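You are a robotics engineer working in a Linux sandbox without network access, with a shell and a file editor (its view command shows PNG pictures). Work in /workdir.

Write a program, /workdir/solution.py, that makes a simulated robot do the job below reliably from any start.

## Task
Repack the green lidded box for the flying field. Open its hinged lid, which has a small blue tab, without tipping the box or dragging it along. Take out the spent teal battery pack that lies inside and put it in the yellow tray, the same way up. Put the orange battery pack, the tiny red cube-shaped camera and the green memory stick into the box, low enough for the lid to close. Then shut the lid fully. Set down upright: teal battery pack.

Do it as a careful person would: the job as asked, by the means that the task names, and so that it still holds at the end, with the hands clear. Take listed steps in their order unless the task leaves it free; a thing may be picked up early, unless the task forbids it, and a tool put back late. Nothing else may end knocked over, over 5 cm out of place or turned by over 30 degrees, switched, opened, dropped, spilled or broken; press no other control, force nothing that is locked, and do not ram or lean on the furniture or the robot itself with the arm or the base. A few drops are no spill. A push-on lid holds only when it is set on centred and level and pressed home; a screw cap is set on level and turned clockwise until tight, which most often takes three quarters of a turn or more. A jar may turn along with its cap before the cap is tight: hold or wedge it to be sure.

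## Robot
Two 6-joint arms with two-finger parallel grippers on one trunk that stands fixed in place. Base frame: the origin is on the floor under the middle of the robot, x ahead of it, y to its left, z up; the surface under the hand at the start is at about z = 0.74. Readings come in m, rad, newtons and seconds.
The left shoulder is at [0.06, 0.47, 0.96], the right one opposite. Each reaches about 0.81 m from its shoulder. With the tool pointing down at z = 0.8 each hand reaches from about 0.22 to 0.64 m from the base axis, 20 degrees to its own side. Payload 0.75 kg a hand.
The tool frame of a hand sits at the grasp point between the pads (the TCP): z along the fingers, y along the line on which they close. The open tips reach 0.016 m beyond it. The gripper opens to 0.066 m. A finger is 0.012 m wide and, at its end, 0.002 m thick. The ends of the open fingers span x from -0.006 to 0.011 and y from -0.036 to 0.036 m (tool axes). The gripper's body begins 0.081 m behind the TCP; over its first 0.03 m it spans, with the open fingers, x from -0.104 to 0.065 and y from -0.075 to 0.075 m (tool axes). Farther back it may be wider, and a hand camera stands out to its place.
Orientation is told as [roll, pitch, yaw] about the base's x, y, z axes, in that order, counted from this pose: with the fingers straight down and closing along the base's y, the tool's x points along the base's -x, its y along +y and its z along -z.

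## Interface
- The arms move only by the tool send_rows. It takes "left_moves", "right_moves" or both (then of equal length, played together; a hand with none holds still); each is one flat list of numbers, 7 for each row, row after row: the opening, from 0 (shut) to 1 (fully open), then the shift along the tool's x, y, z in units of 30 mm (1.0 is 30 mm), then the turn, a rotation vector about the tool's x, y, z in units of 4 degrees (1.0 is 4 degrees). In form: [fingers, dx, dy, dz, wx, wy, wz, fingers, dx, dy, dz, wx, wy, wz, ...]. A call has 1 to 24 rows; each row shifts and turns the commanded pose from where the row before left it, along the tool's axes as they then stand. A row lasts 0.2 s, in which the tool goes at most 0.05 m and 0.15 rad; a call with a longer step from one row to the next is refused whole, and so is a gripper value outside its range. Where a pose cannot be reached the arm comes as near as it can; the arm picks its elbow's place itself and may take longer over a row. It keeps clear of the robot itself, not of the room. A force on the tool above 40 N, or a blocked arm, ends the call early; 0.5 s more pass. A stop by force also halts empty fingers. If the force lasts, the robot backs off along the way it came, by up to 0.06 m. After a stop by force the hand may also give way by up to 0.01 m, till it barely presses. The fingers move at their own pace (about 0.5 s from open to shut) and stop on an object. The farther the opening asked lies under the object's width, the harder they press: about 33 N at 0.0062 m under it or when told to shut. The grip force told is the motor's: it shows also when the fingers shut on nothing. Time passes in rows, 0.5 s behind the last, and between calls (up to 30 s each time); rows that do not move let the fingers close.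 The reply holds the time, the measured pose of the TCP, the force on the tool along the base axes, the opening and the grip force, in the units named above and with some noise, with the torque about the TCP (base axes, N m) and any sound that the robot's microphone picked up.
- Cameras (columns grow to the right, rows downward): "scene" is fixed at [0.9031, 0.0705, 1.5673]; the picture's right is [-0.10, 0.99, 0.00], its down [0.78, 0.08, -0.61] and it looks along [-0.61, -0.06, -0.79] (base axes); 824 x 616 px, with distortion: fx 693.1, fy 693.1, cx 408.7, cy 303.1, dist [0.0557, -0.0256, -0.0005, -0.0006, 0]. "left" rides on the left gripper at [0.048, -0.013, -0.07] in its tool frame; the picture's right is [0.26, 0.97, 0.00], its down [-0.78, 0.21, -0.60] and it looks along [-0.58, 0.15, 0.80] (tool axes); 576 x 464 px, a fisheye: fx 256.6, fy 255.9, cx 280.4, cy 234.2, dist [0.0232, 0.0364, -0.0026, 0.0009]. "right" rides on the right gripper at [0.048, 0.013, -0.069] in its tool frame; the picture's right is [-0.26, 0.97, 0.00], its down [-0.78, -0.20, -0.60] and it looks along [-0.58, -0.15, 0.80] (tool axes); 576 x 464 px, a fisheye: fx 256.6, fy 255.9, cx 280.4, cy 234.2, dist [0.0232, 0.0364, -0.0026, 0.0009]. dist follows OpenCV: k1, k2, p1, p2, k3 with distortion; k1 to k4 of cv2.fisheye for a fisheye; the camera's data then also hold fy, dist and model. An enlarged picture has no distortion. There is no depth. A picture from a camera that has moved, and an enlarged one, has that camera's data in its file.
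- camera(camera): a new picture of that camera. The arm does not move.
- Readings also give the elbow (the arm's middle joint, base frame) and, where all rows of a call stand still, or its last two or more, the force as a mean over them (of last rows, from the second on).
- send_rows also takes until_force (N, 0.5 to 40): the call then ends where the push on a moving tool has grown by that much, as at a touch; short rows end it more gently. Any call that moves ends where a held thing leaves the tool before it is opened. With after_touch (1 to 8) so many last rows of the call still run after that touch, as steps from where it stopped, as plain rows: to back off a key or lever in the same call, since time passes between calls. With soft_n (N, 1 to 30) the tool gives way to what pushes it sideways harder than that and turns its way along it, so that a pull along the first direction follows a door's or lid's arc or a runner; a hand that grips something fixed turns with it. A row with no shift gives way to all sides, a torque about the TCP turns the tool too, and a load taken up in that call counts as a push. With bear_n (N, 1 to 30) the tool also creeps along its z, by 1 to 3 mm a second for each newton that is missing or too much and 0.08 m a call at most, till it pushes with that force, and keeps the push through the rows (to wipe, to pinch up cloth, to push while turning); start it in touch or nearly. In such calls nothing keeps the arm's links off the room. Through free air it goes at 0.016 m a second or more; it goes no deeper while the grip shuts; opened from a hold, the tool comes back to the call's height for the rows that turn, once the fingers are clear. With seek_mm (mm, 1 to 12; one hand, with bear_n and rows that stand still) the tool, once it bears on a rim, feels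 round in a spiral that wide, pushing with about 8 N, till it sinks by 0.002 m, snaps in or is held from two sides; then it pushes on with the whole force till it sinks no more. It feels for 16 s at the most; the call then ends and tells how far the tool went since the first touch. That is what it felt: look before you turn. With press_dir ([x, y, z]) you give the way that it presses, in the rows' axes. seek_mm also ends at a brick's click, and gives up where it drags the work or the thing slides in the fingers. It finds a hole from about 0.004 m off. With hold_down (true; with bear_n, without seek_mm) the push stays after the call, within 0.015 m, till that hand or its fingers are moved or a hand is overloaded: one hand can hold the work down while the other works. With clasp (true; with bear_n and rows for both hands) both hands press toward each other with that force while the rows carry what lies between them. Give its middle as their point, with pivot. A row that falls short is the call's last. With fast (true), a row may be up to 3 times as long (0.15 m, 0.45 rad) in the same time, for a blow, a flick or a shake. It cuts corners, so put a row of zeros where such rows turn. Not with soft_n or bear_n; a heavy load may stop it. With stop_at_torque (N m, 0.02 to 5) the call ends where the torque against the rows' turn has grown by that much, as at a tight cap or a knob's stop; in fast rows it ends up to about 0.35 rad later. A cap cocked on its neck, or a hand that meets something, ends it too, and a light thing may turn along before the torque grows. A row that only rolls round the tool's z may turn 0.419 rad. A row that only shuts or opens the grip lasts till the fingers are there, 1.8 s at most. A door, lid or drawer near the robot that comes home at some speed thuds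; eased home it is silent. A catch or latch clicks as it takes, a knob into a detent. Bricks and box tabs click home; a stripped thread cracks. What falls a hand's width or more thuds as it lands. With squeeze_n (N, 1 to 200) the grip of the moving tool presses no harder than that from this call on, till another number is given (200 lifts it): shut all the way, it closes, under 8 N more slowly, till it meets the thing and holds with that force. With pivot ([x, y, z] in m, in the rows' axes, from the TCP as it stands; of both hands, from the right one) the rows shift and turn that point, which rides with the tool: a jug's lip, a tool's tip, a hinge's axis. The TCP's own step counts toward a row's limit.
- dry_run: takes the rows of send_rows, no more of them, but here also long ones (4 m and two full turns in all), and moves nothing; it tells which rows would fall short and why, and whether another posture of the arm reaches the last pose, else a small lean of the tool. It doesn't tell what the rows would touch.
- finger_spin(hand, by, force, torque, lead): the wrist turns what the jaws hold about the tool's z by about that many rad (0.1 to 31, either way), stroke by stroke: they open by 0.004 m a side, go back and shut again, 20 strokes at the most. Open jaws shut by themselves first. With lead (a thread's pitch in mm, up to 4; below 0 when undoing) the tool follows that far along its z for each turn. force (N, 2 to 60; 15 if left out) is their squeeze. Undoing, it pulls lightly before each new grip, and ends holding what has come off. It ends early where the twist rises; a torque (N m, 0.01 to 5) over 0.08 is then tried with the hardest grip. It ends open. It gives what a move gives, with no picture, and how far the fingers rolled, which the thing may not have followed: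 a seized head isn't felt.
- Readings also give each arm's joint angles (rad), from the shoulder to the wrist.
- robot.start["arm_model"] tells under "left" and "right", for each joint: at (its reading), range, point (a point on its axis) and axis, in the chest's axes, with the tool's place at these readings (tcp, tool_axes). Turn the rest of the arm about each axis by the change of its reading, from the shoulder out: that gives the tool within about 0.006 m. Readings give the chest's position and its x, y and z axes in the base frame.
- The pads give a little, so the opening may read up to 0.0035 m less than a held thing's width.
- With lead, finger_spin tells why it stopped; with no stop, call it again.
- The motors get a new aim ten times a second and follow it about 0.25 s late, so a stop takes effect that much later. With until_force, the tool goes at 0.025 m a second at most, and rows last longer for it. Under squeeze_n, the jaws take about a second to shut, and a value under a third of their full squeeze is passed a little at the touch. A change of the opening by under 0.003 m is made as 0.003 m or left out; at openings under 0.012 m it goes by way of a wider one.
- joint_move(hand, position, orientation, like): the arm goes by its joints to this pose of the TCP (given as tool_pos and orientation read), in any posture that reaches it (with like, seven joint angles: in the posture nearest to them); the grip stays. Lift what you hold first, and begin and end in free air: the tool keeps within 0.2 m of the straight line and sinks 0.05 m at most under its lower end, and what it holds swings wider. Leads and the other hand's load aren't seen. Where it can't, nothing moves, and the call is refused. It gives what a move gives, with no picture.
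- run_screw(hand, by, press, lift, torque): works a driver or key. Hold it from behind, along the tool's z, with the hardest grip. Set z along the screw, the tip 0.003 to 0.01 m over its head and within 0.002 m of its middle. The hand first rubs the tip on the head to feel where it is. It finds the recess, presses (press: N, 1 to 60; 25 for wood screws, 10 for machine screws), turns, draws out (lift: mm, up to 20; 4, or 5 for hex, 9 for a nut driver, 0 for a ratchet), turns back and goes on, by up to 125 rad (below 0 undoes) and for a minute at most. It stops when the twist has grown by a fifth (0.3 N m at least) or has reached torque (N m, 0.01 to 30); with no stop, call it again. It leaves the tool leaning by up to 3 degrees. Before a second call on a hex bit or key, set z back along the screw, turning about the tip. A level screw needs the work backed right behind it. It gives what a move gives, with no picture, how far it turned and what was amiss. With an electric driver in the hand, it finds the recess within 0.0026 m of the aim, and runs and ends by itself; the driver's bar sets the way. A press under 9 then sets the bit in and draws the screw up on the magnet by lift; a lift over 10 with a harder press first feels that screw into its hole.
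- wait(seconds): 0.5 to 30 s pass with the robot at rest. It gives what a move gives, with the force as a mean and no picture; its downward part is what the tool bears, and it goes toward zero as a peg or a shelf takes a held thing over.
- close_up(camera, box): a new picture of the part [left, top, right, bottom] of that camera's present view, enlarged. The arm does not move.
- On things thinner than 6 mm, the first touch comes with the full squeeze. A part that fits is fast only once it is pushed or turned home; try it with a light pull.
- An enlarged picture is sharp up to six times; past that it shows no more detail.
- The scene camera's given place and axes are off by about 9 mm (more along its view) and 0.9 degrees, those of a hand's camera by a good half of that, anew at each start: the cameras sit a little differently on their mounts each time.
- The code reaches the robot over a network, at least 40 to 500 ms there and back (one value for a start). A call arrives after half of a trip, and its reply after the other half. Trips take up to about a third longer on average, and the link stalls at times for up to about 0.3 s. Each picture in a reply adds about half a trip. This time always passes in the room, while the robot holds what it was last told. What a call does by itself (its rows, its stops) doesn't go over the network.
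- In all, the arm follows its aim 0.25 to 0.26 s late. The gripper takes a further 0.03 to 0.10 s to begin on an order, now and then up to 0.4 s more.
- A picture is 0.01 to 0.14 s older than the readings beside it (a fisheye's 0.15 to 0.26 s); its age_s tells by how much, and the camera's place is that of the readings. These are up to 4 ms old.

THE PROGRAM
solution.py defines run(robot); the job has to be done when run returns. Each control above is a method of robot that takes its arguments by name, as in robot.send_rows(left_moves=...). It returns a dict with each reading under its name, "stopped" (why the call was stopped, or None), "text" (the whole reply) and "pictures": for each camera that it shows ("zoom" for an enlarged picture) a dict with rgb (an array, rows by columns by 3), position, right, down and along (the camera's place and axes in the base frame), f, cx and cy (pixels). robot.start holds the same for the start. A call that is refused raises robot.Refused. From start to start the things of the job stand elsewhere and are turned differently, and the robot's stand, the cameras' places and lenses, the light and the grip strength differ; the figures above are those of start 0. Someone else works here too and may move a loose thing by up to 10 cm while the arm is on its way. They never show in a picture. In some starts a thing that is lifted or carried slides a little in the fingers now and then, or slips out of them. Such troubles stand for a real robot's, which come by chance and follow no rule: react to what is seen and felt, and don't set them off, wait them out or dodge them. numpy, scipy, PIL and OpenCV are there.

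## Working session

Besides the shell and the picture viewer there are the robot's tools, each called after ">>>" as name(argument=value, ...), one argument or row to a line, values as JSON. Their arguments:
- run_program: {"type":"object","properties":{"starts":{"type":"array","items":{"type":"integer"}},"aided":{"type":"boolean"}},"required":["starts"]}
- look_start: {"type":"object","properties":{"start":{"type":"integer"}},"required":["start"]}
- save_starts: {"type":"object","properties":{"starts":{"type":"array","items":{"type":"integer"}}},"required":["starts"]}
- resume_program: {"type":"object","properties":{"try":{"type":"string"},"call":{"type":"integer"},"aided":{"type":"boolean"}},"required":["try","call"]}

Start 0 reads:
t: 0.0
left_tool_pos: [0.3082, 0.1758, 1.105]
left_orientation: [0.01, 0.007, 0.0]
left_wrist_force: [0.9, -0.3, -0.6]
left_torque: [-0.06, -0.03, -0.01]
left_width: 0.066
left_grip_force: 0.0
left_joint angles: [0.871, 0.11, 0.0, 1.283, 0.0, 1.763, 0.869]
left_elbow: [0.119, 0.4001, 1.252]
right_tool_pos: [0.2614, -0.1262, 1.0839]
right_orientation: [-0.011, 0.005, 0.0]
right_wrist_force: [0.5, 1.0, 0.7]
right_torque: [-0.03, 0.06, -0.05]
right_width: 0.066
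right_grip_force: 0.2
right_joint angles: [1.04, 0.148, 0.0, 1.304, 0.0, 1.702, 1.038]
right_elbow: [0.1118, -0.381, 1.248]
chest position: [-0.0002, -0.0001, 0.96]
chest axes: [[1.0, 0.0, 0.0], [0.0, 1.0, 0.0], [0.0, 0.0, 1.0]]
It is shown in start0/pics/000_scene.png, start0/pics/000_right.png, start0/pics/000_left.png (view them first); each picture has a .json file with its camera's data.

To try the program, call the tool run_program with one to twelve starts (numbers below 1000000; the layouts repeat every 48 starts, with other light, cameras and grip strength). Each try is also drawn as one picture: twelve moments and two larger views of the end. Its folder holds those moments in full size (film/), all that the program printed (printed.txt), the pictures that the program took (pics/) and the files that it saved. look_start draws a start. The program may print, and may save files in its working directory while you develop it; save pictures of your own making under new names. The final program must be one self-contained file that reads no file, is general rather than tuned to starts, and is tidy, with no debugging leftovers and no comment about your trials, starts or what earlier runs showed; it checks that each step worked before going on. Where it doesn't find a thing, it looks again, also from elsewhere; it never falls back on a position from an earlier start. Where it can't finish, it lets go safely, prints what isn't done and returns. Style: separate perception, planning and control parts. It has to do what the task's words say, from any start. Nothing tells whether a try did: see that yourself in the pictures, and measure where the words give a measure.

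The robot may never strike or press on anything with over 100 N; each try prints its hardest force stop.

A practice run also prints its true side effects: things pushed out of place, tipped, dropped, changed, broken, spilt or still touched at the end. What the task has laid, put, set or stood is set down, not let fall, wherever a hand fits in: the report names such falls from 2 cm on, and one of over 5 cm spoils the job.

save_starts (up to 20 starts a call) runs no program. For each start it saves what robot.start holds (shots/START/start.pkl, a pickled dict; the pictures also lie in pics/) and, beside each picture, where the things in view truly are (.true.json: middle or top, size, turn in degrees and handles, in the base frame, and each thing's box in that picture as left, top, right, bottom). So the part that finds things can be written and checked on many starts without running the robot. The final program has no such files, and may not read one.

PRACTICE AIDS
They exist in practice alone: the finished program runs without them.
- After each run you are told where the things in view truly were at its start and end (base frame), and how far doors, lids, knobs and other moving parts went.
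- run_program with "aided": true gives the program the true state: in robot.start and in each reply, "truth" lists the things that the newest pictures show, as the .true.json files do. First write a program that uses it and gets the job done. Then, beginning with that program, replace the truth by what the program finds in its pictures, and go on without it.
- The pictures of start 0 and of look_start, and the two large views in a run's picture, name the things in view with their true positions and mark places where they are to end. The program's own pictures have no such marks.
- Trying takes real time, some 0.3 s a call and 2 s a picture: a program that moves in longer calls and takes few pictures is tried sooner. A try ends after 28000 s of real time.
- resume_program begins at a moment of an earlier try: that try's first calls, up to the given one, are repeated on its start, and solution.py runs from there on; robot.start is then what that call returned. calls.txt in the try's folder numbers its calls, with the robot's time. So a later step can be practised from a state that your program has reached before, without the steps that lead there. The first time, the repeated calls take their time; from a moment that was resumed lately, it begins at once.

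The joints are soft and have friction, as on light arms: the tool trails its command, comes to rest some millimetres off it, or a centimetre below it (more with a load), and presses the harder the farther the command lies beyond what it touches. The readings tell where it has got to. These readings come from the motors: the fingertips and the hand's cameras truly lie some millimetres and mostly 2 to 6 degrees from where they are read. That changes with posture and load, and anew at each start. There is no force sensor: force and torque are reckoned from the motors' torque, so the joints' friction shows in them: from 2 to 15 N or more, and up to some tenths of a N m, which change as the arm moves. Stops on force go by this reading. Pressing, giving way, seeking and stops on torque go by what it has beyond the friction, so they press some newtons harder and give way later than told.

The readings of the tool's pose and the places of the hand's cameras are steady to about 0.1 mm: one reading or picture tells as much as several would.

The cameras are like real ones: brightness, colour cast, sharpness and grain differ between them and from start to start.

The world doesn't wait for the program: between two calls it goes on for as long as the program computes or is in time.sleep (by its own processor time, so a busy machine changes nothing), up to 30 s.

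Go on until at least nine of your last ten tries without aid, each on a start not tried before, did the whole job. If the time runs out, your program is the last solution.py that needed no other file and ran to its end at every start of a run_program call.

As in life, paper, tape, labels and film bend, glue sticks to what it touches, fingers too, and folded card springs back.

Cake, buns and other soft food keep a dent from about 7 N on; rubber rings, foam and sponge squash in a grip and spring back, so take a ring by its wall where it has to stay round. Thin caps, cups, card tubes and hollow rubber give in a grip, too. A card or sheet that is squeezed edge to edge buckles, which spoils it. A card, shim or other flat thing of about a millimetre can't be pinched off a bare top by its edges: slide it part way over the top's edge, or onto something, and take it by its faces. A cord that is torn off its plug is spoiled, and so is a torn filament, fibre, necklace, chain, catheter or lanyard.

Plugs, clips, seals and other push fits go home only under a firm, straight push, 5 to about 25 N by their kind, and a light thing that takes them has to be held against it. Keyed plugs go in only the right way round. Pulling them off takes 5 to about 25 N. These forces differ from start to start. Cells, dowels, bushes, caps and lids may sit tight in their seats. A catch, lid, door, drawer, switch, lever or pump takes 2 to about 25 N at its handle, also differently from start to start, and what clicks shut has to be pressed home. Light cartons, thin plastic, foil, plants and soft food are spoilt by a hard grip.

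```bash
cd /workdir; ls -laR . | head -50; cat start0/pics/*.json; nproc; free -g; python3 -c "import cv2, scipy, numpy; print(cv2.__version__, scipy.__version__, numpy.__version__)"; pip list 2>/dev/null
```

```text
.:
total 16
drwxr-xr-x  4 agent agent 4096 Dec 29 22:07 .
drwxr-xr-x 22 root  root  4096 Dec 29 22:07 ..
drwxr-xr-x  2 agent agent 4096 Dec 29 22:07 pics
drwxr-xr-x  3 agent agent 4096 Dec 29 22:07 start0

./pics:
total 8
drwxr-xr-x 2 agent agent 4096 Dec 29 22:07 .
drwxr-xr-x 4 agent agent 4096 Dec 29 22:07 ..

./start0:
total 12
drwxr-xr-x 3 agent agent 4096 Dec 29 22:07 .
drwxr-xr-x 4 agent agent 4096 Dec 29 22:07 ..
drwxr-xr-x 2 agent agent 4096 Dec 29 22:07 pics

./start0/pics:
total 1456
drwxr-xr-x 2 agent agent   4096 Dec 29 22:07 .
drwxr-xr-x 3 agent agent   4096 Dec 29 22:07 ..
-rw-r--r-- 1 agent agent    269 Jan  1  1970 000_left.json
-rw-r--r-- 1 agent agent 406584 Jan  1  1970 000_left.png
-rw-r--r-- 1 agent agent    276 Jan  1  1970 000_right.json
-rw-r--r-- 1 agent agent 417372 Jan  1  1970 000_right.png
-rw-r--r-- 1 agent agent    277 Jan  1  1970 000_scene.json
-rw-r--r-- 1 agent agent 639836 Jan  1  1970 000_scene.png
{"position": [0.262, 0.1627, 1.1747], "right": [-0.257, 0.9663, 0.011], "down": [0.78, 0.2006, 0.5927], "along": [0.5705, 0.1609, -0.8054], "f": 256.6, "cx": 280.4, "cy": 234.2, "fy": 255.9, "dist": [0.0232, 0.0364, -0.0026, 0.0009], "model": "fisheye", "age_s": 0.216}{"position": [0.2137, -0.1131, 1.1536], "right": [0.254, 0.9671, -0.0121], "down": [0.7797, -0.1974, 0.5944], "along": [0.5725, -0.1603, -0.8041], "f": 256.6, "cx": 280.4, "cy": 234.2, "fy": 255.9, "dist": [0.0232, 0.0364, -0.0026, 0.0009], "model": "fisheye", "age_s": 0.172}{"position": [0.9031, 0.0705, 1.5673], "right": [-0.1015, 0.9948, 0.0], "down": [0.7846,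 0.0801, -0.6148], "along": [-0.6116, -0.0624, -0.7887], "f": 693.1, "cx": 408.7, "cy": 303.1, "fy": 693.1, "dist": [0.0557, -0.0256, -0.0005, -0.0006, 0], "model": "radial", "age_s": 0.07}2
               total        used        free      shared  buff/cache   available
Mem:               3           0           3           0           0           3
Swap:              0           0           0
4.12.0 1.16.1 2.3.5
```

View /workdir/start0/pics/000_scene.png

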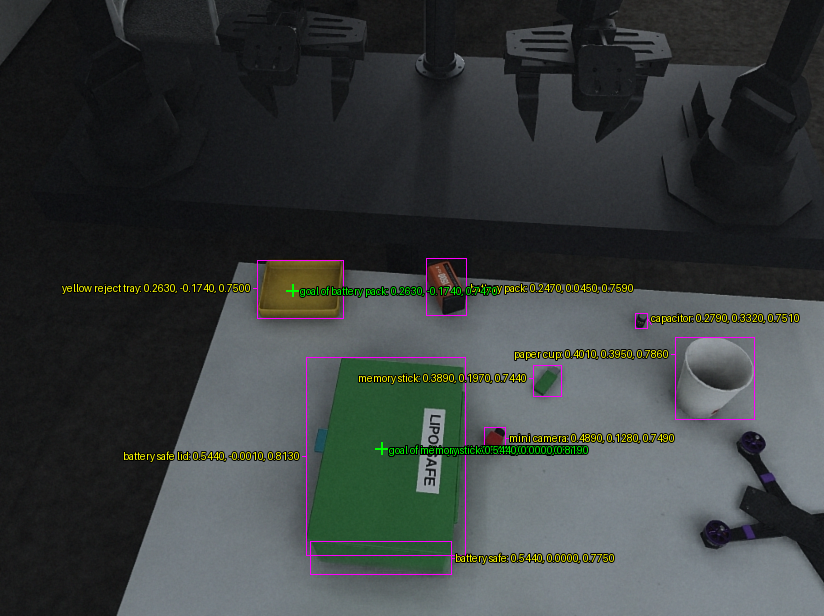

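View /workdir/start0/pics/000_right.png

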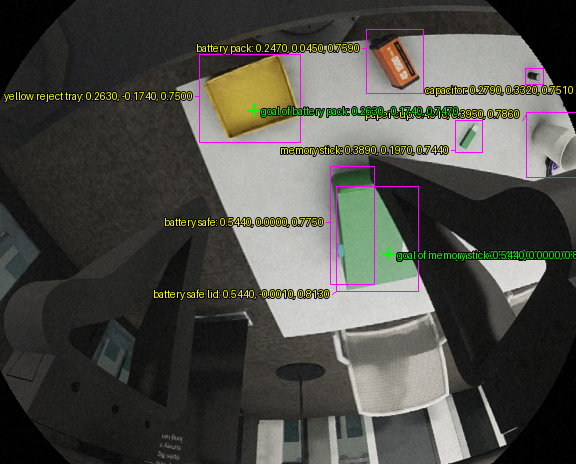

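View /workdir/start0/pics/000_left.png

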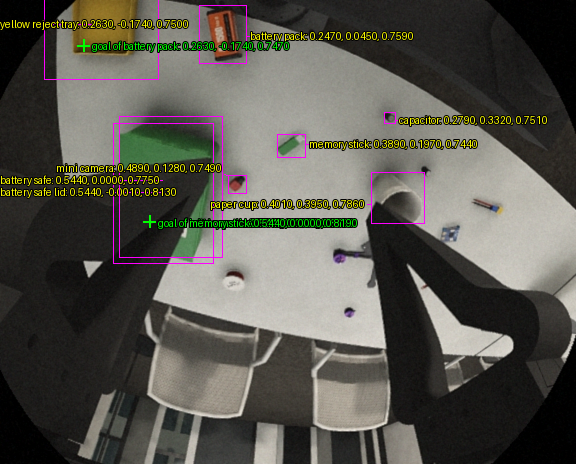

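>>> save_starts(
  starts=[0,1,2,3,4,5,6,7,8,9,10,11,12,13,14,15,16,17,18,19],
)

```text
shots/0: start.pkl, pics/000_scene.true.json, pics/000_right.true.json, pics/000_left.true.json
shots/1: start.pkl, pics/000_scene.true.json, pics/000_right.true.json, pics/000_left.true.json
shots/2: start.pkl, pics/000_scene.true.json, pics/000_right.true.json, pics/000_left.true.json
shots/3: start.pkl, pics/000_scene.true.json, pics/000_right.true.json, pics/000_left.true.json
shots/4: start.pkl, pics/000_scene.true.json, pics/000_right.true.json, pics/000_left.true.json
shots/5: start.pkl, pics/000_scene.true.json, pics/000_right.true.json, pics/000_left.true.json
shots/6: start.pkl, pics/000_scene.true.json, pics/000_right.true.json, pics/000_left.true.json
shots/7: start.pkl, pics/000_scene.true.json, pics/000_right.true.json, pics/000_left.true.json
shots/8: start.pkl, pics/000_scene.true.json, pics/000_right.true.json, pics/000_left.true.json
shots/9: start.pkl, pics/000_scene.true.json, pics/000_right.true.json, pics/000_left.true.json
shots/10: start.pkl, pics/000_scene.true.json, pics/000_right.true.json, pics/000_left.true.json
shots/11: start.pkl, pics/000_scene.true.json, pics/000_right.true.json, pics/000_left.true.json
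shots/12: start.pkl, pics/000_scene.true.json, pics/000_right.true.json, pics/000_left.true.json
shots/13: start.pkl, pics/000_scene.true.json, pics/000_right.true.json, pics/000_left.true.json
shots/14: start.pkl, pics/000_scene.true.json, pics/000_right.true.json, pics/000_left.true.json
shots/15: start.pkl, pics/000_scene.true.json, pics/000_right.true.json, pics/000_left.true.json
shots/16: start.pkl, pics/000_scene.true.json, pics/000_right.true.json, pics/000_left.true.json
shots/17: start.pkl, pics/000_scene.true.json, pics/000_right.true.json, pics/000_left.true.json
shots/18: start.pkl, pics/000_scene.true.json, pics/000_right.true.json, pics/000_left.true.json
shots/19: start.pkl, pics/000_scene.true.json, pics/000_right.true.json, pics/000_left.true.json
```

>>> save_starts(
  starts=[20,21,22,23,24,25,26,27,28,29,30,31,32,33,34,35,36,37,38,39],
)

```text
shots/20: start.pkl, pics/000_scene.true.json, pics/000_right.true.json, pics/000_left.true.json
shots/21: start.pkl, pics/000_scene.true.json, pics/000_right.true.json, pics/000_left.true.json
shots/22: start.pkl, pics/000_scene.true.json, pics/000_right.true.json, pics/000_left.true.json
shots/23: start.pkl, pics/000_scene.true.json, pics/000_right.true.json, pics/000_left.true.json
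shots/24: start.pkl, pics/000_scene.true.json, pics/000_right.true.json, pics/000_left.true.json
shots/25: start.pkl, pics/000_scene.true.json, pics/000_right.true.json, pics/000_left.true.json
shots/26: start.pkl, pics/000_scene.true.json, pics/000_right.true.json, pics/000_left.true.json
shots/27: start.pkl, pics/000_scene.true.json, pics/000_right.true.json, pics/000_left.true.json
shots/28: start.pkl, pics/000_scene.true.json, pics/000_right.true.json, pics/000_left.true.json
shots/29: start.pkl, pics/000_scene.true.json, pics/000_right.true.json, pics/000_left.true.json
shots/30: start.pkl, pics/000_scene.true.json, pics/000_right.true.json, pics/000_left.true.json
shots/31: start.pkl, pics/000_scene.true.json, pics/000_right.true.json, pics/000_left.true.json
shots/32: start.pkl, pics/000_scene.true.json, pics/000_right.true.json, pics/000_left.true.json
shots/33: start.pkl, pics/000_scene.true.json, pics/000_right.true.json, pics/000_left.true.json
shots/34: start.pkl, pics/000_scene.true.json, pics/000_right.true.json, pics/000_left.true.json
shots/35: start.pkl, pics/000_scene.true.json, pics/000_right.true.json, pics/000_left.true.json
shots/36: start.pkl, pics/000_scene.true.json, pics/000_right.true.json, pics/000_left.true.json
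shots/37: start.pkl, pics/000_scene.true.json, pics/000_right.true.json, pics/000_left.true.json
shots/38: start.pkl, pics/000_scene.true.json, pics/000_right.true.json, pics/000_left.true.json
shots/39: start.pkl, pics/000_scene.true.json, pics/000_right.true.json, pics/000_left.true.json
```

>>> save_starts(
  starts=[40,41,42,43,44,45,46,47],
)

```text
shots/40: start.pkl, pics/000_scene.true.json, pics/000_right.true.json, pics/000_left.true.json
shots/41: start.pkl, pics/000_scene.true.json, pics/000_right.true.json, pics/000_left.true.json
shots/42: start.pkl, pics/000_scene.true.json, pics/000_right.true.json, pics/000_left.true.json
shots/43: start.pkl, pics/000_scene.true.json, pics/000_right.true.json, pics/000_left.true.json
shots/44: start.pkl, pics/000_scene.true.json, pics/000_right.true.json, pics/000_left.true.json
shots/45: start.pkl, pics/000_scene.true.json, pics/000_right.true.json, pics/000_left.true.json
shots/46: start.pkl, pics/000_scene.true.json, pics/000_right.true.json, pics/000_left.true.json
shots/47: start.pkl, pics/000_scene.true.json, pics/000_right.true.json, pics/000_left.true.json
```

```bash
cd /workdir; ls shots/0 shots/0/pics; cat shots/0/pics/000_scene.true.json; echo; python3 -c "
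import pickle
d=pickle.load(open('shots/0/start.pkl','rb'))
for k,v in d.items():
    if k=='pictures':
        for c,p in v.items():
            print(c,{a:(b if a!='rgb' else b.shape) for a,b in p.items()})
    else: print(k,':',v)
"
```

```text
shots/0:
pics
start.pkl

shots/0/pics:
000_left.json
000_left.png
000_left.true.json
000_right.json
000_right.png
000_right.true.json
000_scene.json
000_scene.png
000_scene.true.json
{"time_s": 0.0, "things": [{"name": "battery safe lid", "centre": [0.544, -0.001, 0.813], "handles": [[0.544, -0.088, 0.813]], "moves": "turns", "axis": [-1.0, 0.0, 0.0], "pivot": [0.544, 0.081, 0.811], "now": -0.0, "shut_open": [0.0, 115.0], "box": [306, 357, 465, 555]}, {"name": "yellow reject tray", "centre": [0.263, -0.174, 0.75], "size": [0.12, 0.1, 0.02], "yaw": -85.0, "tilt": 0, "foot_top_z": [0.74, 0.76], "box": [257, 260, 343, 318]}, {"name": "battery pack", "centre": [0.247, 0.045, 0.759], "size": [0.074, 0.035, 0.038], "yaw": -154.0, "tilt": 0, "foot_top_z": [0.74, 0.778], "box": [426, 258, 466, 315]}, {"name": "battery safe", "centre": [0.544, 0.0, 0.775], "size": [0.24, 0.16, 0.07], "yaw": 0.0, "tilt": 0, "foot_top_z": [0.74, 0.81], "box": [310, 541, 451, 574]}, {"name": "mini camera", "centre": [0.489, 0.128, 0.749], "size": [0.019, 0.03, 0.019], "yaw": -119.0, "tilt": 0, "foot_top_z": [0.74, 0.759], "box": [484, 427, 505, 454]}, {"name": "memory stick", "centre": [0.389, 0.197, 0.744], "size": [0.049, 0.017, 0.008], "yaw": 147.0, "tilt": 0, "foot_top_z": [0.74, 0.748], "box": [533, 365, 561, 396]}, {"name": "capacitor", "centre": [0.279, 0.332, 0.751], "size": [0.013, 0.013, 0.022], "yaw": 45.0, "tilt": 0, "foot_top_z": [0.74, 0.762], "box": [635, 313, 647, 328]}, {"name": "paper cup", "centre": [0.401, 0.395, 0.786], "size": [0.078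, 0.074, 0.092], "yaw": 133.0, "tilt": 0, "foot_top_z": [0.74, 0.832], "box": [675, 337, 754, 419]}]}
stopped : None
text : t: 0.0
left_tool_pos: [0.3082, 0.1758, 1.105]
left_orientation: [0.01, 0.007, 0.0]
left_wrist_force: [0.9, -0.3, -0.6]
left_torque: [-0.06, -0.03, -0.01]
left_width: 0.066
left_grip_force: 0.0
left_joint angles: [0.871, 0.11, 0.0, 1.283, 0.0, 1.763, 0.869]
left_elbow: [0.119, 0.4001, 1.252]
right_tool_pos: [0.2614, -0.1262, 1.0839]
right_orientation: [-0.011, 0.005, 0.0]
right_wrist_force: [0.5, 1.0, 0.7]
right_torque: [-0.03, 0.06, -0.05]
right_width: 0.066
right_grip_force: 0.2
right_joint angles: [1.04, 0.148, 0.0, 1.304, 0.0, 1.702, 1.038]
right_elbow: [0.1118, -0.381, 1.248]
chest position: [-0.0002, -0.0001, 0.96]
chest axes: [[1.0, 0.0, 0.0], [0.0, 1.0, 0.0], [0.0, 0.0, 1.0]]
t : 0.0
left_tool_pos : [0.3082, 0.1758, 1.105]
left_orientation : [0.01, 0.007, 0.0]
left_wrist_force : [0.9, -0.3, -0.6]
left_torque : [-0.06, -0.03, -0.01]
left_width : 0.066
left_grip_force : 0.0
left_joint angles : [0.871, 0.11, 0.0, 1.283, 0.0, 1.763, 0.869]
left_elbow : [0.119, 0.4001, 1.252]
right_tool_pos : [0.2614, -0.1262, 1.0839]
right_orientation : [-0.011, 0.005, 0.0]
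right_wrist_force : [0.5, 1.0, 0.7]
right_torque : [-0.03, 0.06, -0.05]
right_width : 0.066
right_grip_force : 0.2
right_joint angles : [1.04, 0.148, 0.0, 1.304, 0.0, 1.702, 1.038]
right_elbow : [0.1118, -0.381, 1.248]
chest position : [-0.0002, -0.0001, 0.96]
chest axes : [[1.0, 0.0, 0.0], [0.0, 1.0, 0.0], [0.0, 0.0, 1.0]]
scene {'position': array([0.9031, 0.0705, 1.5673]), 'right': array([-0.1015,  0.9948,  0.    ]), 'down': array([ 0.7846,  0.0801, -0.6148]), 'along': array([-0.6116, -0.0624, -0.7887]), 'f': 693.1, 'cx': 408.7, 'cy': 303.1, 'fy': 693.1, 'dist': array([ 0.0557, -0.0256, -0.0005, -0.0006,  0.    ]), 'model': 'radial', 'age_s': 0.07, 'rgb': (616, 824, 3)}
right {'position': array([ 0.2137, -0.1131,  1.1536]), 'right': array([ 0.254 ,  0.9671, -0.0121]), 'down': array([ 0.7797, -0.1974,  0.5944]), 'along': array([ 0.5725, -0.1603, -0.8041]), 'f': 256.6, 'cx': 280.4, 'cy': 234.2, 'fy': 255.9, 'dist': array([ 0.0232,  0.0364, -0.0026,  0.0009]), 'model': 'fisheye', 'age_s': 0.172, 'rgb': (464, 576, 3)}
left {'position': array([0.262 , 0.1627, 1.1747]), 'right': array([-0.257 ,  0.9663,  0.011 ]), 'down': array([0.78  , 0.2006, 0.5927]), 'along': array([ 0.5705,  0.1609, -0.8054]), 'f': 256.6, 'cx': 280.4, 'cy': 234.2, 'fy': 255.9, 'dist': array([ 0.0232,  0.0364, -0.0026,  0.0009]), 'model': 'fisheye', 'age_s': 0.216, 'rgb': (464, 576, 3)}
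arm_model : {'left': {'at': [0.87057, 0.10996, 0.0, 1.28247, 0.0, 1.76243, 0.86952], 'range': [[-3.05433, 3.05433], [-1.81514, 1.22173], [0.0, 0.0], [0.03491, 3.10669], [-3.05433, 3.05433], [-1.8326, 2.19911], [-3.05433, 3.05433]], 'point': [[0.06, 0.47, -0.048], [0.06, 0.47, 0.0], [0.06, 0.47, 0.0], [0.1194, 0.3996, 0.2917], [0.2462, 0.249, 0.3271], [0.3096, 0.1738, 0.3449], [0.3087, 0.1748, 0.2401]], 'axis': [[0.0, 0.0, -1.0], [0.7647, 0.6444, 0.0], [0.0, 0.0, 0.0], [0.7647, 0.6444, 0.0], [-0.6342, 0.7526, -0.1774], [0.7647, 0.6444, -0.0001], [0.0086, -0.0101, 0.9999]], 'slides': [False, False, False, False, False, False, False], 'tcp': [0.308, 0.1758, 0.1451], 'tool_axes': [[-1.0, 0.0003, 0.0078], [0.0004, 0.9999, 0.0101], [-0.0078, 0.0101, -0.9999]]}, 'right': {'at': [1.04074, 0.14783, 0.0, 1.30411, 0.00052, 1.70187, 1.03917], 'range': [[-3.05433, 3.05433], [-1.81514, 1.22173], [0.0, 0.0], [0.03491, 3.10669], [-3.05433, 3.05433], [-1.8326, 2.19911], [-3.05433, 3.05433]], 'point': [[0.06, -0.47, -0.0481], [0.06, -0.47, 0.0], [0.06, -0.47, 0.0], [0.1121, -0.381, 0.288], [0.2125, -0.2097, 0.3117], [0.2627, -0.124, 0.3235], [0.262, -0.1251, 0.2188]], 'axis': [[0.0, 0.0, 1.0], [-0.8628, 0.5056, 0.0], [0.0, 0.0, 0.0], [-0.8628, 0.5056, 0.0], [0.502, 0.8567, 0.1186], [-0.8628, 0.5055, 0.0005], [-0.0066, -0.0103, -0.9999]], 'slides': [False, False, False, False, False, False, False], 'tcp': [0.2615, -0.1261, 0.1238], 'tool_axes': [[-1.0, -0.0007, 0.0058], [-0.0008, 0.9999, -0.0103], [-0.0058, -0.0103, -0.9999]]}}
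```

```bash
cd /workdir; cat > summ.py <<'E'
import json,pickle,numpy as np
for s in range(48):
    T={}
    for c in ['scene','left','right']:
        for t in json.load(open(f'shots/{s}/pics/000_{c}.true.json'))['things']:
            T.setdefault(t['name'],t)
    print('---',s)
    for n,t in T.items():
        if n=='battery safe lid': print('  lid',t['centre'],t['handles'],t['axis'],t['pivot'],t['shut_open'])
        else: print('  ',n,t['centre'],t.get('size'),t.get('yaw'),t.get('tilt'),t.get('foot_top_z'))
E
python3 summ.py | head -220
```

```text
--- 0
  lid [0.544, -0.001, 0.813] [[0.544, -0.088, 0.813]] [-1.0, 0.0, 0.0] [0.544, 0.081, 0.811] [0.0, 115.0]
   yellow reject tray [0.263, -0.174, 0.75] [0.12, 0.1, 0.02] -85.0 0 [0.74, 0.76]
   battery pack [0.247, 0.045, 0.759] [0.074, 0.035, 0.038] -154.0 0 [0.74, 0.778]
   battery safe [0.544, 0.0, 0.775] [0.24, 0.16, 0.07] 0.0 0 [0.74, 0.81]
   mini camera [0.489, 0.128, 0.749] [0.019, 0.03, 0.019] -119.0 0 [0.74, 0.759]
   memory stick [0.389, 0.197, 0.744] [0.049, 0.017, 0.008] 147.0 0 [0.74, 0.748]
   capacitor [0.279, 0.332, 0.751] [0.013, 0.013, 0.022] 45.0 0 [0.74, 0.762]
   paper cup [0.401, 0.395, 0.786] [0.078, 0.074, 0.092] 133.0 0 [0.74, 0.832]
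--- 1
  lid [0.46, 0.087, 0.813] [[0.46, 0.0, 0.813]] [-1.0, 0.0, 0.0] [0.46, 0.169, 0.811] [0.0, 115.0]
   yellow reject tray [0.386, -0.188, 0.75] [0.12, 0.1, 0.02] 122.0 0 [0.74, 0.76]
   battery pack [0.288, 0.023, 0.759] [0.074, 0.035, 0.038] -96.0 0 [0.74, 0.778]
   battery safe [0.46, 0.088, 0.775] [0.24, 0.16, 0.07] 0.0 0 [0.74, 0.81]
   mini camera [0.286, 0.145, 0.749] [0.019, 0.03, 0.019] -13.0 0 [0.74, 0.759]
   memory stick [0.241, 0.275, 0.744] [0.049, 0.017, 0.008] 145.0 0 [0.74, 0.748]
   capacitor [0.279, 0.332, 0.751] [0.013, 0.013, 0.022] 45.0 0 [0.74, 0.762]
   paper cup [0.401, 0.395, 0.786] [0.078, 0.074, 0.092] 133.0 0 [0.74, 0.832]
--- 2
  lid [0.51, 0.01, 0.813] [[0.51, -0.077, 0.813]] [-1.0, 0.0, 0.0] [0.51, 0.092, 0.811] [0.0, 115.0]
   yellow reject tray [0.327, -0.278, 0.75] [0.12, 0.1, 0.02] -40.0 0 [0.74, 0.76]
   battery pack [0.344, -0.017, 0.759] [0.074, 0.035, 0.038] 84.0 0 [0.74, 0.778]
   battery safe [0.51, 0.011, 0.775] [0.24, 0.16, 0.07] 0.0 0 [0.74, 0.81]
   mini camera [0.287, 0.193, 0.749] [0.019, 0.03, 0.019] 115.0 0 [0.74, 0.759]
   memory stick [0.302, 0.078, 0.744] [0.049, 0.017, 0.008] -24.0 0 [0.74, 0.748]
   capacitor [0.329, 0.232, 0.751] [0.013, 0.013, 0.022] 45.0 0 [0.74, 0.762]
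   paper cup [0.451, 0.295, 0.786] [0.078, 0.074, 0.092] 133.0 0 [0.74, 0.832]
--- 3
  lid [0.38, -0.051, 0.813] [[0.38, -0.138, 0.813]] [-1.0, 0.0, 0.0] [0.38, 0.031, 0.811] [0.0, 115.0]
   yellow reject tray [0.27, -0.253, 0.75] [0.12, 0.1, 0.02] -78.0 0 [0.74, 0.76]
   battery pack [0.216, -0.082, 0.759] [0.074, 0.035, 0.038] 100.0 0 [0.74, 0.778]
   battery safe [0.38, -0.05, 0.775] [0.24, 0.16, 0.07] 0.0 0 [0.74, 0.81]
   mini camera [0.202, 0.103, 0.749] [0.019, 0.03, 0.019] -180.0 0 [0.74, 0.759]
   memory stick [0.25, 0.068, 0.744] [0.049, 0.017, 0.008] -15.0 0 [0.74, 0.748]
   capacitor [0.229, 0.282, 0.751] [0.013, 0.013, 0.022] 45.0 0 [0.74, 0.762]
   paper cup [0.351, 0.345, 0.786] [0.078, 0.074, 0.092] 133.0 0 [0.74, 0.832]
--- 4
  lid [0.524, -0.001, 0.813] [[0.524, -0.088, 0.813]] [-1.0, 0.0, 0.0] [0.524, 0.081, 0.811] [0.0, 115.0]
   yellow reject tray [0.311, -0.219, 0.75] [0.12, 0.1, 0.02] 36.0 0 [0.74, 0.76]
   battery pack [0.306, -0.013, 0.759] [0.074, 0.035, 0.038] -178.0 0 [0.74, 0.778]
   battery safe [0.524, 0.0, 0.775] [0.24, 0.16, 0.07] 0.0 0 [0.74, 0.81]
   mini camera [0.386, 0.118, 0.749] [0.019, 0.03, 0.019] 49.0 0 [0.74, 0.759]
   memory stick [0.312, 0.17, 0.744] [0.049, 0.017, 0.008] 154.0 0 [0.74, 0.748]
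   capacitor [0.279, 0.332, 0.751] [0.013, 0.013, 0.022] 45.0 0 [0.74, 0.762]
   paper cup [0.401, 0.395, 0.786] [0.078, 0.074, 0.092] 133.0 0 [0.74, 0.832]
--- 5
  lid [0.51, -0.099, 0.813] [[0.51, -0.186, 0.813]] [-1.0, 0.0, 0.0] [0.51, -0.017, 0.811] [0.0, 115.0]
   yellow reject tray [0.318, -0.273, 0.75] [0.12, 0.1, 0.02] 129.0 0 [0.74, 0.76]
   battery pack [0.297, -0.104, 0.759] [0.074, 0.035, 0.038] -23.0 0 [0.74, 0.778]
   battery safe [0.51, -0.098, 0.775] [0.24, 0.16, 0.07] 0.0 0 [0.74, 0.81]
   mini camera [0.448, 0.1, 0.749] [0.019, 0.03, 0.019] -25.0 0 [0.74, 0.759]
   memory stick [0.308, -0.037, 0.744] [0.049, 0.017, 0.008] 39.0 0 [0.74, 0.748]
   capacitor [0.329, 0.282, 0.751] [0.013, 0.013, 0.022] 45.0 0 [0.74, 0.762]
   paper cup [0.451, 0.345, 0.786] [0.078, 0.074, 0.092] 133.0 0 [0.74, 0.832]
--- 6
  lid [0.495, -0.001, 0.813] [[0.495, -0.088, 0.813]] [-1.0, 0.0, 0.0] [0.495, 0.081, 0.811] [0.0, 115.0]
   yellow reject tray [0.342, -0.204, 0.75] [0.12, 0.1, 0.02] 154.0 0 [0.74, 0.76]
   battery pack [0.28, -0.07, 0.759] [0.074, 0.035, 0.038] 92.0 0 [0.74, 0.778]
   battery safe [0.495, 0.0, 0.775] [0.24, 0.16, 0.07] 0.0 0 [0.74, 0.81]
   mini camera [0.344, 0.134, 0.749] [0.019, 0.03, 0.019] -88.0 0 [0.74, 0.759]
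   memory stick [0.33, -0.014, 0.744] [0.049, 0.017, 0.008] 92.0 0 [0.74, 0.748]
   capacitor [0.279, 0.332, 0.751] [0.013, 0.013, 0.022] 45.0 0 [0.74, 0.762]
   paper cup [0.401, 0.395, 0.786] [0.078, 0.074, 0.092] 133.0 0 [0.74, 0.832]
--- 7
  lid [0.498, -0.001, 0.813] [[0.498, -0.088, 0.813]] [-1.0, 0.0, 0.0] [0.498, 0.081, 0.811] [0.0, 115.0]
   yellow reject tray [0.423, -0.228, 0.75] [0.12, 0.1, 0.02] -54.0 0 [0.74, 0.76]
   battery pack [0.281, -0.141, 0.759] [0.074, 0.035, 0.038] -59.0 0 [0.74, 0.778]
   battery safe [0.498, 0.0, 0.775] [0.24, 0.16, 0.07] 0.0 0 [0.74, 0.81]
   mini camera [0.337, 0.248, 0.749] [0.019, 0.03, 0.019] 16.0 0 [0.74, 0.759]
   memory stick [0.298, 0.109, 0.744] [0.049, 0.017, 0.008] -56.0 0 [0.74, 0.748]
   capacitor [0.279, 0.332, 0.751] [0.013, 0.013, 0.022] 45.0 0 [0.74, 0.762]
   paper cup [0.401, 0.395, 0.786] [0.078, 0.074, 0.092] 133.0 0 [0.74, 0.832]
--- 8
  lid [0.543, -0.051, 0.813] [[0.543, -0.138, 0.813]] [-1.0, 0.0, 0.0] [0.543, 0.031, 0.811] [0.0, 115.0]
   yellow reject tray [0.495, -0.272, 0.75] [0.12, 0.1, 0.02] -108.0 0 [0.74, 0.76]
   battery pack [0.336, -0.097, 0.759] [0.074, 0.035, 0.038] -51.0 0 [0.74, 0.778]
   battery safe [0.543, -0.05, 0.775] [0.24, 0.16, 0.07] 0.0 0 [0.74, 0.81]
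   mini camera [0.325, 0.044, 0.749] [0.019, 0.03, 0.019] -21.0 0 [0.74, 0.759]
   memory stick [0.251, 0.02, 0.744] [0.049, 0.017, 0.008] -55.0 0 [0.74, 0.748]
   capacitor [0.279, 0.282, 0.751] [0.013, 0.013, 0.022] 45.0 0 [0.74, 0.762]
   paper cup [0.401, 0.345, 0.786] [0.078, 0.074, 0.092] 133.0 0 [0.74, 0.832]
--- 9
  lid [0.46, 0.08, 0.813] [[0.46, -0.007, 0.813]] [-1.0, 0.0, 0.0] [0.46, 0.162, 0.811] [0.0, 115.0]
   yellow reject tray [0.32, -0.148, 0.75] [0.12, 0.1, 0.02] 86.0 0 [0.74, 0.76]
   battery pack [0.303, 0.034, 0.759] [0.074, 0.035, 0.038] 87.0 0 [0.74, 0.778]
   battery safe [0.46, 0.081, 0.775] [0.24, 0.16, 0.07] 0.0 0 [0.74, 0.81]
   mini camera [0.306, 0.213, 0.749] [0.019, 0.03, 0.019] -132.0 0 [0.74, 0.759]
   memory stick [0.263, 0.259, 0.744] [0.049, 0.017, 0.008] -85.0 0 [0.74, 0.748]
   capacitor [0.279, 0.332, 0.751] [0.013, 0.013, 0.022] 45.0 0 [0.74, 0.762]
   paper cup [0.401, 0.395, 0.786] [0.078, 0.074, 0.092] 133.0 0 [0.74, 0.832]
--- 10
  lid [0.562, -0.051, 0.813] [[0.562, -0.138, 0.813]] [-1.0, 0.0, 0.0] [0.562, 0.031, 0.811] [0.0, 115.0]
   yellow reject tray [0.402, -0.248, 0.75] [0.12, 0.1, 0.02] 88.0 0 [0.74, 0.76]
   battery pack [0.315, -0.07, 0.759] [0.074, 0.035, 0.038] 20.0 0 [0.74, 0.778]
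   battery safe [0.562, -0.05, 0.775] [0.24, 0.16, 0.07] 0.0 0 [0.74, 0.81]
   mini camera [0.296, 0.207, 0.749] [0.019, 0.03, 0.019] -93.0 0 [0.74, 0.759]
   memory stick [0.316, -0.125, 0.744] [0.049, 0.017, 0.008] 172.0 0 [0.74, 0.748]
   capacitor [0.279, 0.282, 0.751] [0.013, 0.013, 0.022] 45.0 0 [0.74, 0.762]
   paper cup [0.401, 0.345, 0.786] [0.078, 0.074, 0.092] 133.0 0 [0.74, 0.832]
--- 11
  lid [0.54, -0.051, 0.813] [[0.54, -0.138, 0.813]] [-1.0, 0.0, 0.0] [0.54, 0.031, 0.811] [0.0, 115.0]
   yellow reject tray [0.433, -0.236, 0.75] [0.12, 0.1, 0.02] 125.0 0 [0.74, 0.76]
   battery pack [0.272, -0.127, 0.759] [0.074, 0.035, 0.038] -138.0 0 [0.74, 0.778]
   battery safe [0.54, -0.05, 0.775] [0.24, 0.16, 0.07] 0.0 0 [0.74, 0.81]
   mini camera [0.298, 0.08, 0.749] [0.019, 0.03, 0.019] -102.0 0 [0.74, 0.759]
   memory stick [0.326, 0.001, 0.744] [0.049, 0.017, 0.008] 7.0 0 [0.74, 0.748]
   capacitor [0.279, 0.282, 0.751] [0.013, 0.013, 0.022] 45.0 0 [0.74, 0.762]
   paper cup [0.401, 0.345, 0.786] [0.078, 0.074, 0.092] 133.0 0 [0.74, 0.832]
--- 12
  lid [0.51, -0.02, 0.813] [[0.51, -0.107, 0.813]] [-1.0, 0.0, 0.0] [0.51, 0.062, 0.811] [0.0, 115.0]
   yellow reject tray [0.31, -0.193, 0.75] [0.12, 0.1, 0.02] 111.0 0 [0.74, 0.76]
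   battery pack [0.299, -0.052, 0.759] [0.074, 0.035, 0.038] 145.0 0 [0.74, 0.778]
   battery safe [0.51, -0.019, 0.775] [0.24, 0.16, 0.07] 0.0 0 [0.74, 0.81]
   mini camera [0.416, 0.1, 0.749] [0.019, 0.03, 0.019] 16.0 0 [0.74, 0.759]
   memory stick [0.328, 0.112, 0.744] [0.049, 0.017, 0.008] -123.0 0 [0.74, 0.748]
   capacitor [0.329, 0.282, 0.751] [0.013, 0.013, 0.022] 45.0 0 [0.74, 0.762]
   paper cup [0.451, 0.345, 0.786] [0.078, 0.074, 0.092] 133.0 0 [0.74, 0.832]
--- 13
  lid [0.51, -0.049, 0.813] [[0.51, -0.136, 0.813]] [-1.0, 0.0, 0.0] [0.51, 0.033, 0.811] [0.0, 115.0]
   yellow reject tray [0.463, -0.291, 0.75] [0.12, 0.1, 0.02] 93.0 0 [0.74, 0.76]
   battery pack [0.319, -0.105, 0.759] [0.074, 0.035, 0.038] -105.0 0 [0.74, 0.778]
   battery safe [0.51, -0.048, 0.775] [0.24, 0.16, 0.07] 0.0 0 [0.74, 0.81]
   mini camera [0.34, 0.08, 0.749] [0.019, 0.03, 0.019] -8.0 0 [0.74, 0.759]
   memory stick [0.345, -0.017, 0.744] [0.049, 0.017, 0.008] -24.0 0 [0.74, 0.748]
   capacitor [0.329, 0.232, 0.751] [0.013, 0.013, 0.022] 45.0 0 [0.74, 0.762]
   paper cup [0.451, 0.295, 0.786] [0.078, 0.074, 0.092] 133.0 0 [0.74, 0.832]
--- 14
  lid [0.46, -0.02, 0.813] [[0.46, -0.107, 0.813]] [-1.0, 0.0, 0.0] [0.46, 0.062, 0.811] [0.0, 115.0]
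   yellow reject tray [0.339, -0.214, 0.75] [0.12, 0.1, 0.02] -156.0 0 [0.74, 0.76]
   battery pack [0.263, -0.045, 0.759] [0.074, 0.035, 0.038] 159.0 0 [0.74, 0.778]
   battery safe [0.46, -0.019, 0.775] [0.24, 0.16, 0.07] 0.0 0 [0.74, 0.81]
   mini camera [0.33, 0.101, 0.749] [0.019, 0.03, 0.019] 11.0 0 [0.74, 0.759]
   memory stick [0.236, 0.062, 0.744] [0.049, 0.017, 0.008] -106.0 0 [0.74, 0.748]
   capacitor [0.279, 0.282, 0.751] [0.013, 0.013, 0.022] 45.0 0 [0.74, 0.762]
   paper cup [0.401, 0.345, 0.786] [0.078, 0.074, 0.092] 133.0 0 [0.74, 0.832]
--- 15
  lid [0.428, -0.051, 0.813] [[0.428, -0.138, 0.813]] [-1.0, 0.0, 0.0] [0.428, 0.031, 0.811] [0.0, 115.0]
   yellow reject tray [0.347, -0.251, 0.75] [0.12, 0.1, 0.02] 129.0 0 [0.74, 0.76]
   battery pack [0.24, -0.114, 0.759] [0.074, 0.035, 0.038] -114.0 0 [0.74, 0.778]
   battery safe [0.428, -0.05, 0.775] [0.24, 0.16, 0.07] 0.0 0 [0.74, 0.81]
   mini camera [0.359, 0.087, 0.749] [0.019, 0.03, 0.019] -179.0 0 [0.74, 0.759]
   memory stick [0.266, 0.038, 0.744] [0.049, 0.017, 0.008] 19.0 0 [0.74, 0.748]
   capacitor [0.279, 0.282, 0.751] [0.013, 0.013, 0.022] 45.0 0 [0.74, 0.762]
   paper cup [0.401, 0.345, 0.786] [0.078, 0.074, 0.092] 133.0 0 [0.74, 0.832]
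--- 16
  lid [0.577, -0.051, 0.813] [[0.577, -0.138, 0.813]] [-1.0, 0.0, 0.0] [0.577, 0.031, 0.811] [0.0, 115.0]
   yellow reject tray [0.522, -0.268, 0.75] [0.12, 0.1, 0.02] -141.0 0 [0.74, 0.76]
   battery pack [0.36, -0.212, 0.759] [0.074, 0.035, 0.038] 22.0 0 [0.74, 0.778]
   battery safe [0.577, -0.05, 0.775] [0.24, 0.16, 0.07] 0.0 0 [0.74, 0.81]
   mini camera [0.341, 0.061, 0.749] [0.019, 0.03, 0.019] -53.0 0 [0.74, 0.759]
   memory stick [0.299, -0.094, 0.744] [0.049, 0.017, 0.008] 172.0 0 [0.74, 0.748]
   capacitor [0.279, 0.282, 0.751] [0.013, 0.013, 0.022] 45.0 0 [0.74, 0.762]
   paper cup [0.401, 0.345, 0.786] [0.078, 0.074, 0.092] 133.0 0 [0.74, 0.832]
--- 17
  lid [0.606, -0.051, 0.813] [[0.606, -0.138, 0.813]] [-1.0, 0.0, 0.0] [0.606, 0.031, 0.811] [0.0, 115.0]
   yellow reject tray [0.325, -0.197, 0.75] [0.12, 0.1, 0.02] -101.0 0 [0.74, 0.76]
   battery pack [0.482, -0.185, 0.759] [0.074, 0.035, 0.038] -74.0 0 [0.74, 0.778]
   battery safe [0.606, -0.05, 0.775] [0.24, 0.16, 0.07] 0.0 0 [0.74, 0.81]
   mini camera [0.326, -0.02, 0.749] [0.019, 0.03, 0.019] -72.0 0 [0.74, 0.759]
   memory stick [0.41, 0.048, 0.744] [0.049, 0.017, 0.008] -144.0 0 [0.74, 0.748]
   power lead [0.339, 0.612, 0.744] [0.102, 0.016, 0.008] -82.0 0 [0.74, 0.749]
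   speed controller [0.444, 0.568, 0.743] [0.046, 0.046, 0.006] 31.0 0 [0.74, 0.746]
   capacitor [0.337, 0.403, 0.751] [0.013, 0.013, 0.022] 96.0 0 [0.74, 0.762]
   paper cup [0.401, 0.345, 0.786] [0.078, 0.074, 0.092] 133.0 0 [0.74, 0.832]
--- 18
  lid [0.51, 0.093, 0.813] [[0.51, 0.006, 0.813]] [-1.0, 0.0, 0.0] [0.51, 0.175, 0.811] [0.0, 115.0]
   yellow reject tray [0.458, -0.152, 0.75] [0.12, 0.1, 0.02] -17.0 0 [0.74, 0.76]
   battery pack [0.293, -0.02, 0.759] [0.074, 0.035, 0.038] -113.0 0 [0.74, 0.778]
   battery safe [0.51, 0.094, 0.775] [0.24, 0.16, 0.07] 0.0 0 [0.74, 0.81]
   mini camera [0.4, 0.297, 0.749] [0.019, 0.03, 0.019] 89.0 0 [0.74, 0.759]
   memory stick [0.387, 0.218, 0.744] [0.049, 0.017, 0.008] 82.0 0 [0.74, 0.748]
   capacitor [0.329, 0.332, 0.751] [0.013, 0.013, 0.022] 45.0 0 [0.74, 0.762]
   paper cup [0.451, 0.395, 0.786] [0.078, 0.074, 0.092] 133.0 0 [0.74, 0.832]
--- 19
  lid [0.503, -0.051, 0.813] [[0.503, -0.138, 0.813]] [-1.0, 0.0, 0.0] [0.503, 0.031, 0.811] [0.0, 115.0]
   yellow reject tray [0.356, -0.295, 0.75] [0.12, 0.1, 0.02] 176.0 0 [0.74, 0.76]
   battery pack [0.268, -0.179, 0.759] [0.074, 0.035, 0.038] 2.0 0 [0.74, 0.778]
   battery safe [0.503, -0.05, 0.775] [0.24, 0.16, 0.07] 0.0 0 [0.74, 0.81]
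   mini camera [0.286, 0.06, 0.749] [0.019, 0.03, 0.019] 10.0 0 [0.74, 0.759]
   memory stick [0.351, 0.022, 0.744] [0.049, 0.017, 0.008] 96.0 0 [0.74, 0.748]
   capacitor [0.279, 0.282, 0.751] [0.013, 0.013, 0.022] 45.0 0 [0.74, 0.762]
   paper cup [0.401, 0.345, 0.786] [0.078, 0.074, 0.092] 133.0 0 [0.74, 0.832]
--- 20
  lid [0.486, -0.101, 0.813] [[0.486, -0.188, 0.813]] [-1.0, 0.0, 0.0] [0.486, -0.019, 0.811] [0.0, 115.0]
   yellow reject tray [0.426, -0.307, 0.75] [0.12, 0.1, 0.02] -57.0 0 [0.74, 0.76]
   battery pack [0.276, -0.13, 0.759] [0.074, 0.035, 0.038] 99.0 0 [0.74, 0.778]
   battery safe [0.486, -0.1, 0.775] [0.24, 0.16, 0.07] 0.0 0 [0.74, 0.81]
   mini camera [0.31, 0.021, 0.749] [0.019, 0.03, 0.019] -13.0 0 [0.74, 0.759]
   memory stick [0.389, 0.032, 0.744] [0.049, 0.017, 0.008] 90.0 0 [0.74, 0.748]
   capacitor [0.229, 0.232, 0.751] [0.013, 0.013, 0.022] 45.0 0 [0.74, 0.762]
   paper cup [0.351, 0.295, 0.786] [0.078, 0.074, 0.092] 133.0 0 [0.74, 0.832]
--- 21
  lid [0.519, -0.051, 0.813] [[0.519, -0.138, 0.813]] [-1.0, 0.0, 0.0] [0.519, 0.031, 0.811] [0.0, 115.0]
   yellow reject tray [0.297, -0.287, 0.75] [0.12, 0.1, 0.02] -89.0 0 [0.74, 0.76]
   battery pack [0.325, -0.124, 0.759] [0.074, 0.035, 0.038] 39.0 0 [0.74, 0.778]
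   battery safe [0.519, -0.05, 0.775] [0.24, 0.16, 0.07] 0.0 0 [0.74, 0.81]
   mini camera [0.331, 0.183, 0.749] [0.019, 0.03, 0.019] 110.0 0 [0.74, 0.759]
   memory stick [0.356, 0.017, 0.744] [0.049, 0.017, 0.008] 22.0 0 [0.74, 0.748]
   capacitor [0.279, 0.282, 0.751] [0.013, 0.013, 0.022] 45.0 0 [0.74, 0.762]
--- 22
  lid [0.51, 0.018, 0.813] [[0.51, -0.069, 0.813]] [-1.0, 0.0, 0.0] [0.51, 0.1, 0.811] [0.0, 115.0]
   yellow reject tray [0.343, -0.25, 0.75] [0.12, 0.1, 0.02] -79.0 0 [0.74, 0.76]
   battery pack [0.288, -0.003, 0.759] [0.074, 0.035, 0.038] -129.0 0 [0.74, 0.778]
   battery safe [0.51, 0.019, 0.775] [0.24, 0.16, 0.07] 0.0 0 [0.74, 0.81]
   mini camera [0.315, 0.279, 0.749] [0.019, 0.03, 0.019] -180.0 0 [0.74, 0.759]
   memory stick [0.36, 0.106, 0.744] [0.049, 0.017, 0.008] -79.0 0 [0.74, 0.748]
   capacitor [0.329, 0.232, 0.751] [0.013, 0.013, 0.022] 45.0 0 [0.74, 0.762]
   paper cup [0.451, 0.295, 0.786] [0.078, 0.074, 0.092] 133.0 0 [0.74, 0.832]
--- 23
  lid [0.567, -0.001, 0.813] [[0.567, -0.088, 0.813]] [-1.0, 0.0, 0.0] [0.567, 0.081, 0.811] [0.0, 115.0]
   yellow reject tray [0.492, -0.225, 0.75] [0.12, 0.1, 0.02] -118.0 0 [0.74, 0.76]
   battery pack [0.278, -0.151, 0.759] [0.074, 0.035, 0.038] 122.0 0 [0.74, 0.778]
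   battery safe [0.567, 0.0, 0.775] [0.24, 0.16, 0.07] 0.0 0 [0.74, 0.81]
   mini camera [0.365, 0.267, 0.749] [0.019, 0.03, 0.019] 106.0 0 [0.74, 0.759]
   memory stick [0.312, 0.035, 0.744] [0.049, 0.017, 0.008] -43.0 0 [0.74, 0.748]
   capacitor [0.279, 0.332, 0.751] [0.013, 0.013, 0.022] 45.0 0 [0.74, 0.762]
   paper cup [0.401, 0.395, 0.786] [0.078, 0.074, 0.092] 133.0 0 [0.74, 0.832]
--- 24
  lid [0.581, -0.101, 0.813] [[0.581, -0.188, 0.813]] [-1.0, 0.0, 0.0] [0.581, -0.019, 0.811] [0.0, 115.0]
   yellow reject tray [0.355, -0.307, 0.75] [0.12, 0.1, 0.02] -87.0 0 [0.74, 0.76]Traceback (most recent call last):
  File "/workdir/summ.py", line 10, in <module>
    else: print('  ',n,t['centre'],t.get('size'),t.get('yaw'),t.get('tilt'),t.get('foot_top_z'))
          ~~~~~^^^^^^^^^^^^^^^^^^^^^^^^^^^^^^^^^^^^^^^^^^^^^^^^^^^^^^^^^^^^^^^^^^^^^^^^^^^^^^^^^
BrokenPipeError: [Errno 32] Broken pipe
```

```bash
cd /workdir; mkdir -p v; cat > mont.py <<'E'
import pickle,numpy as np,cv2
for k in range(4):
    ims=[]
    for s in range(k*12,k*12+12):
        d=pickle.load(open(f'shots/{s}/start.pkl','rb'))
        im=d['pictures']['scene']['rgb'][:,:,::-1].copy()
        im=cv2.resize(im,(618,462),interpolation=cv2.INTER_AREA)
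        cv2.putText(im,str(s),(5,25),0,0.9,(0,255,255),2)
        ims.append(im)
    cv2.imwrite(f'v/m{k}.png',np.vstack([np.hstack(ims[i*3:i*3+3]) for i in range(4)]))
E
python3 mont.py
```

```text
(no output)
```

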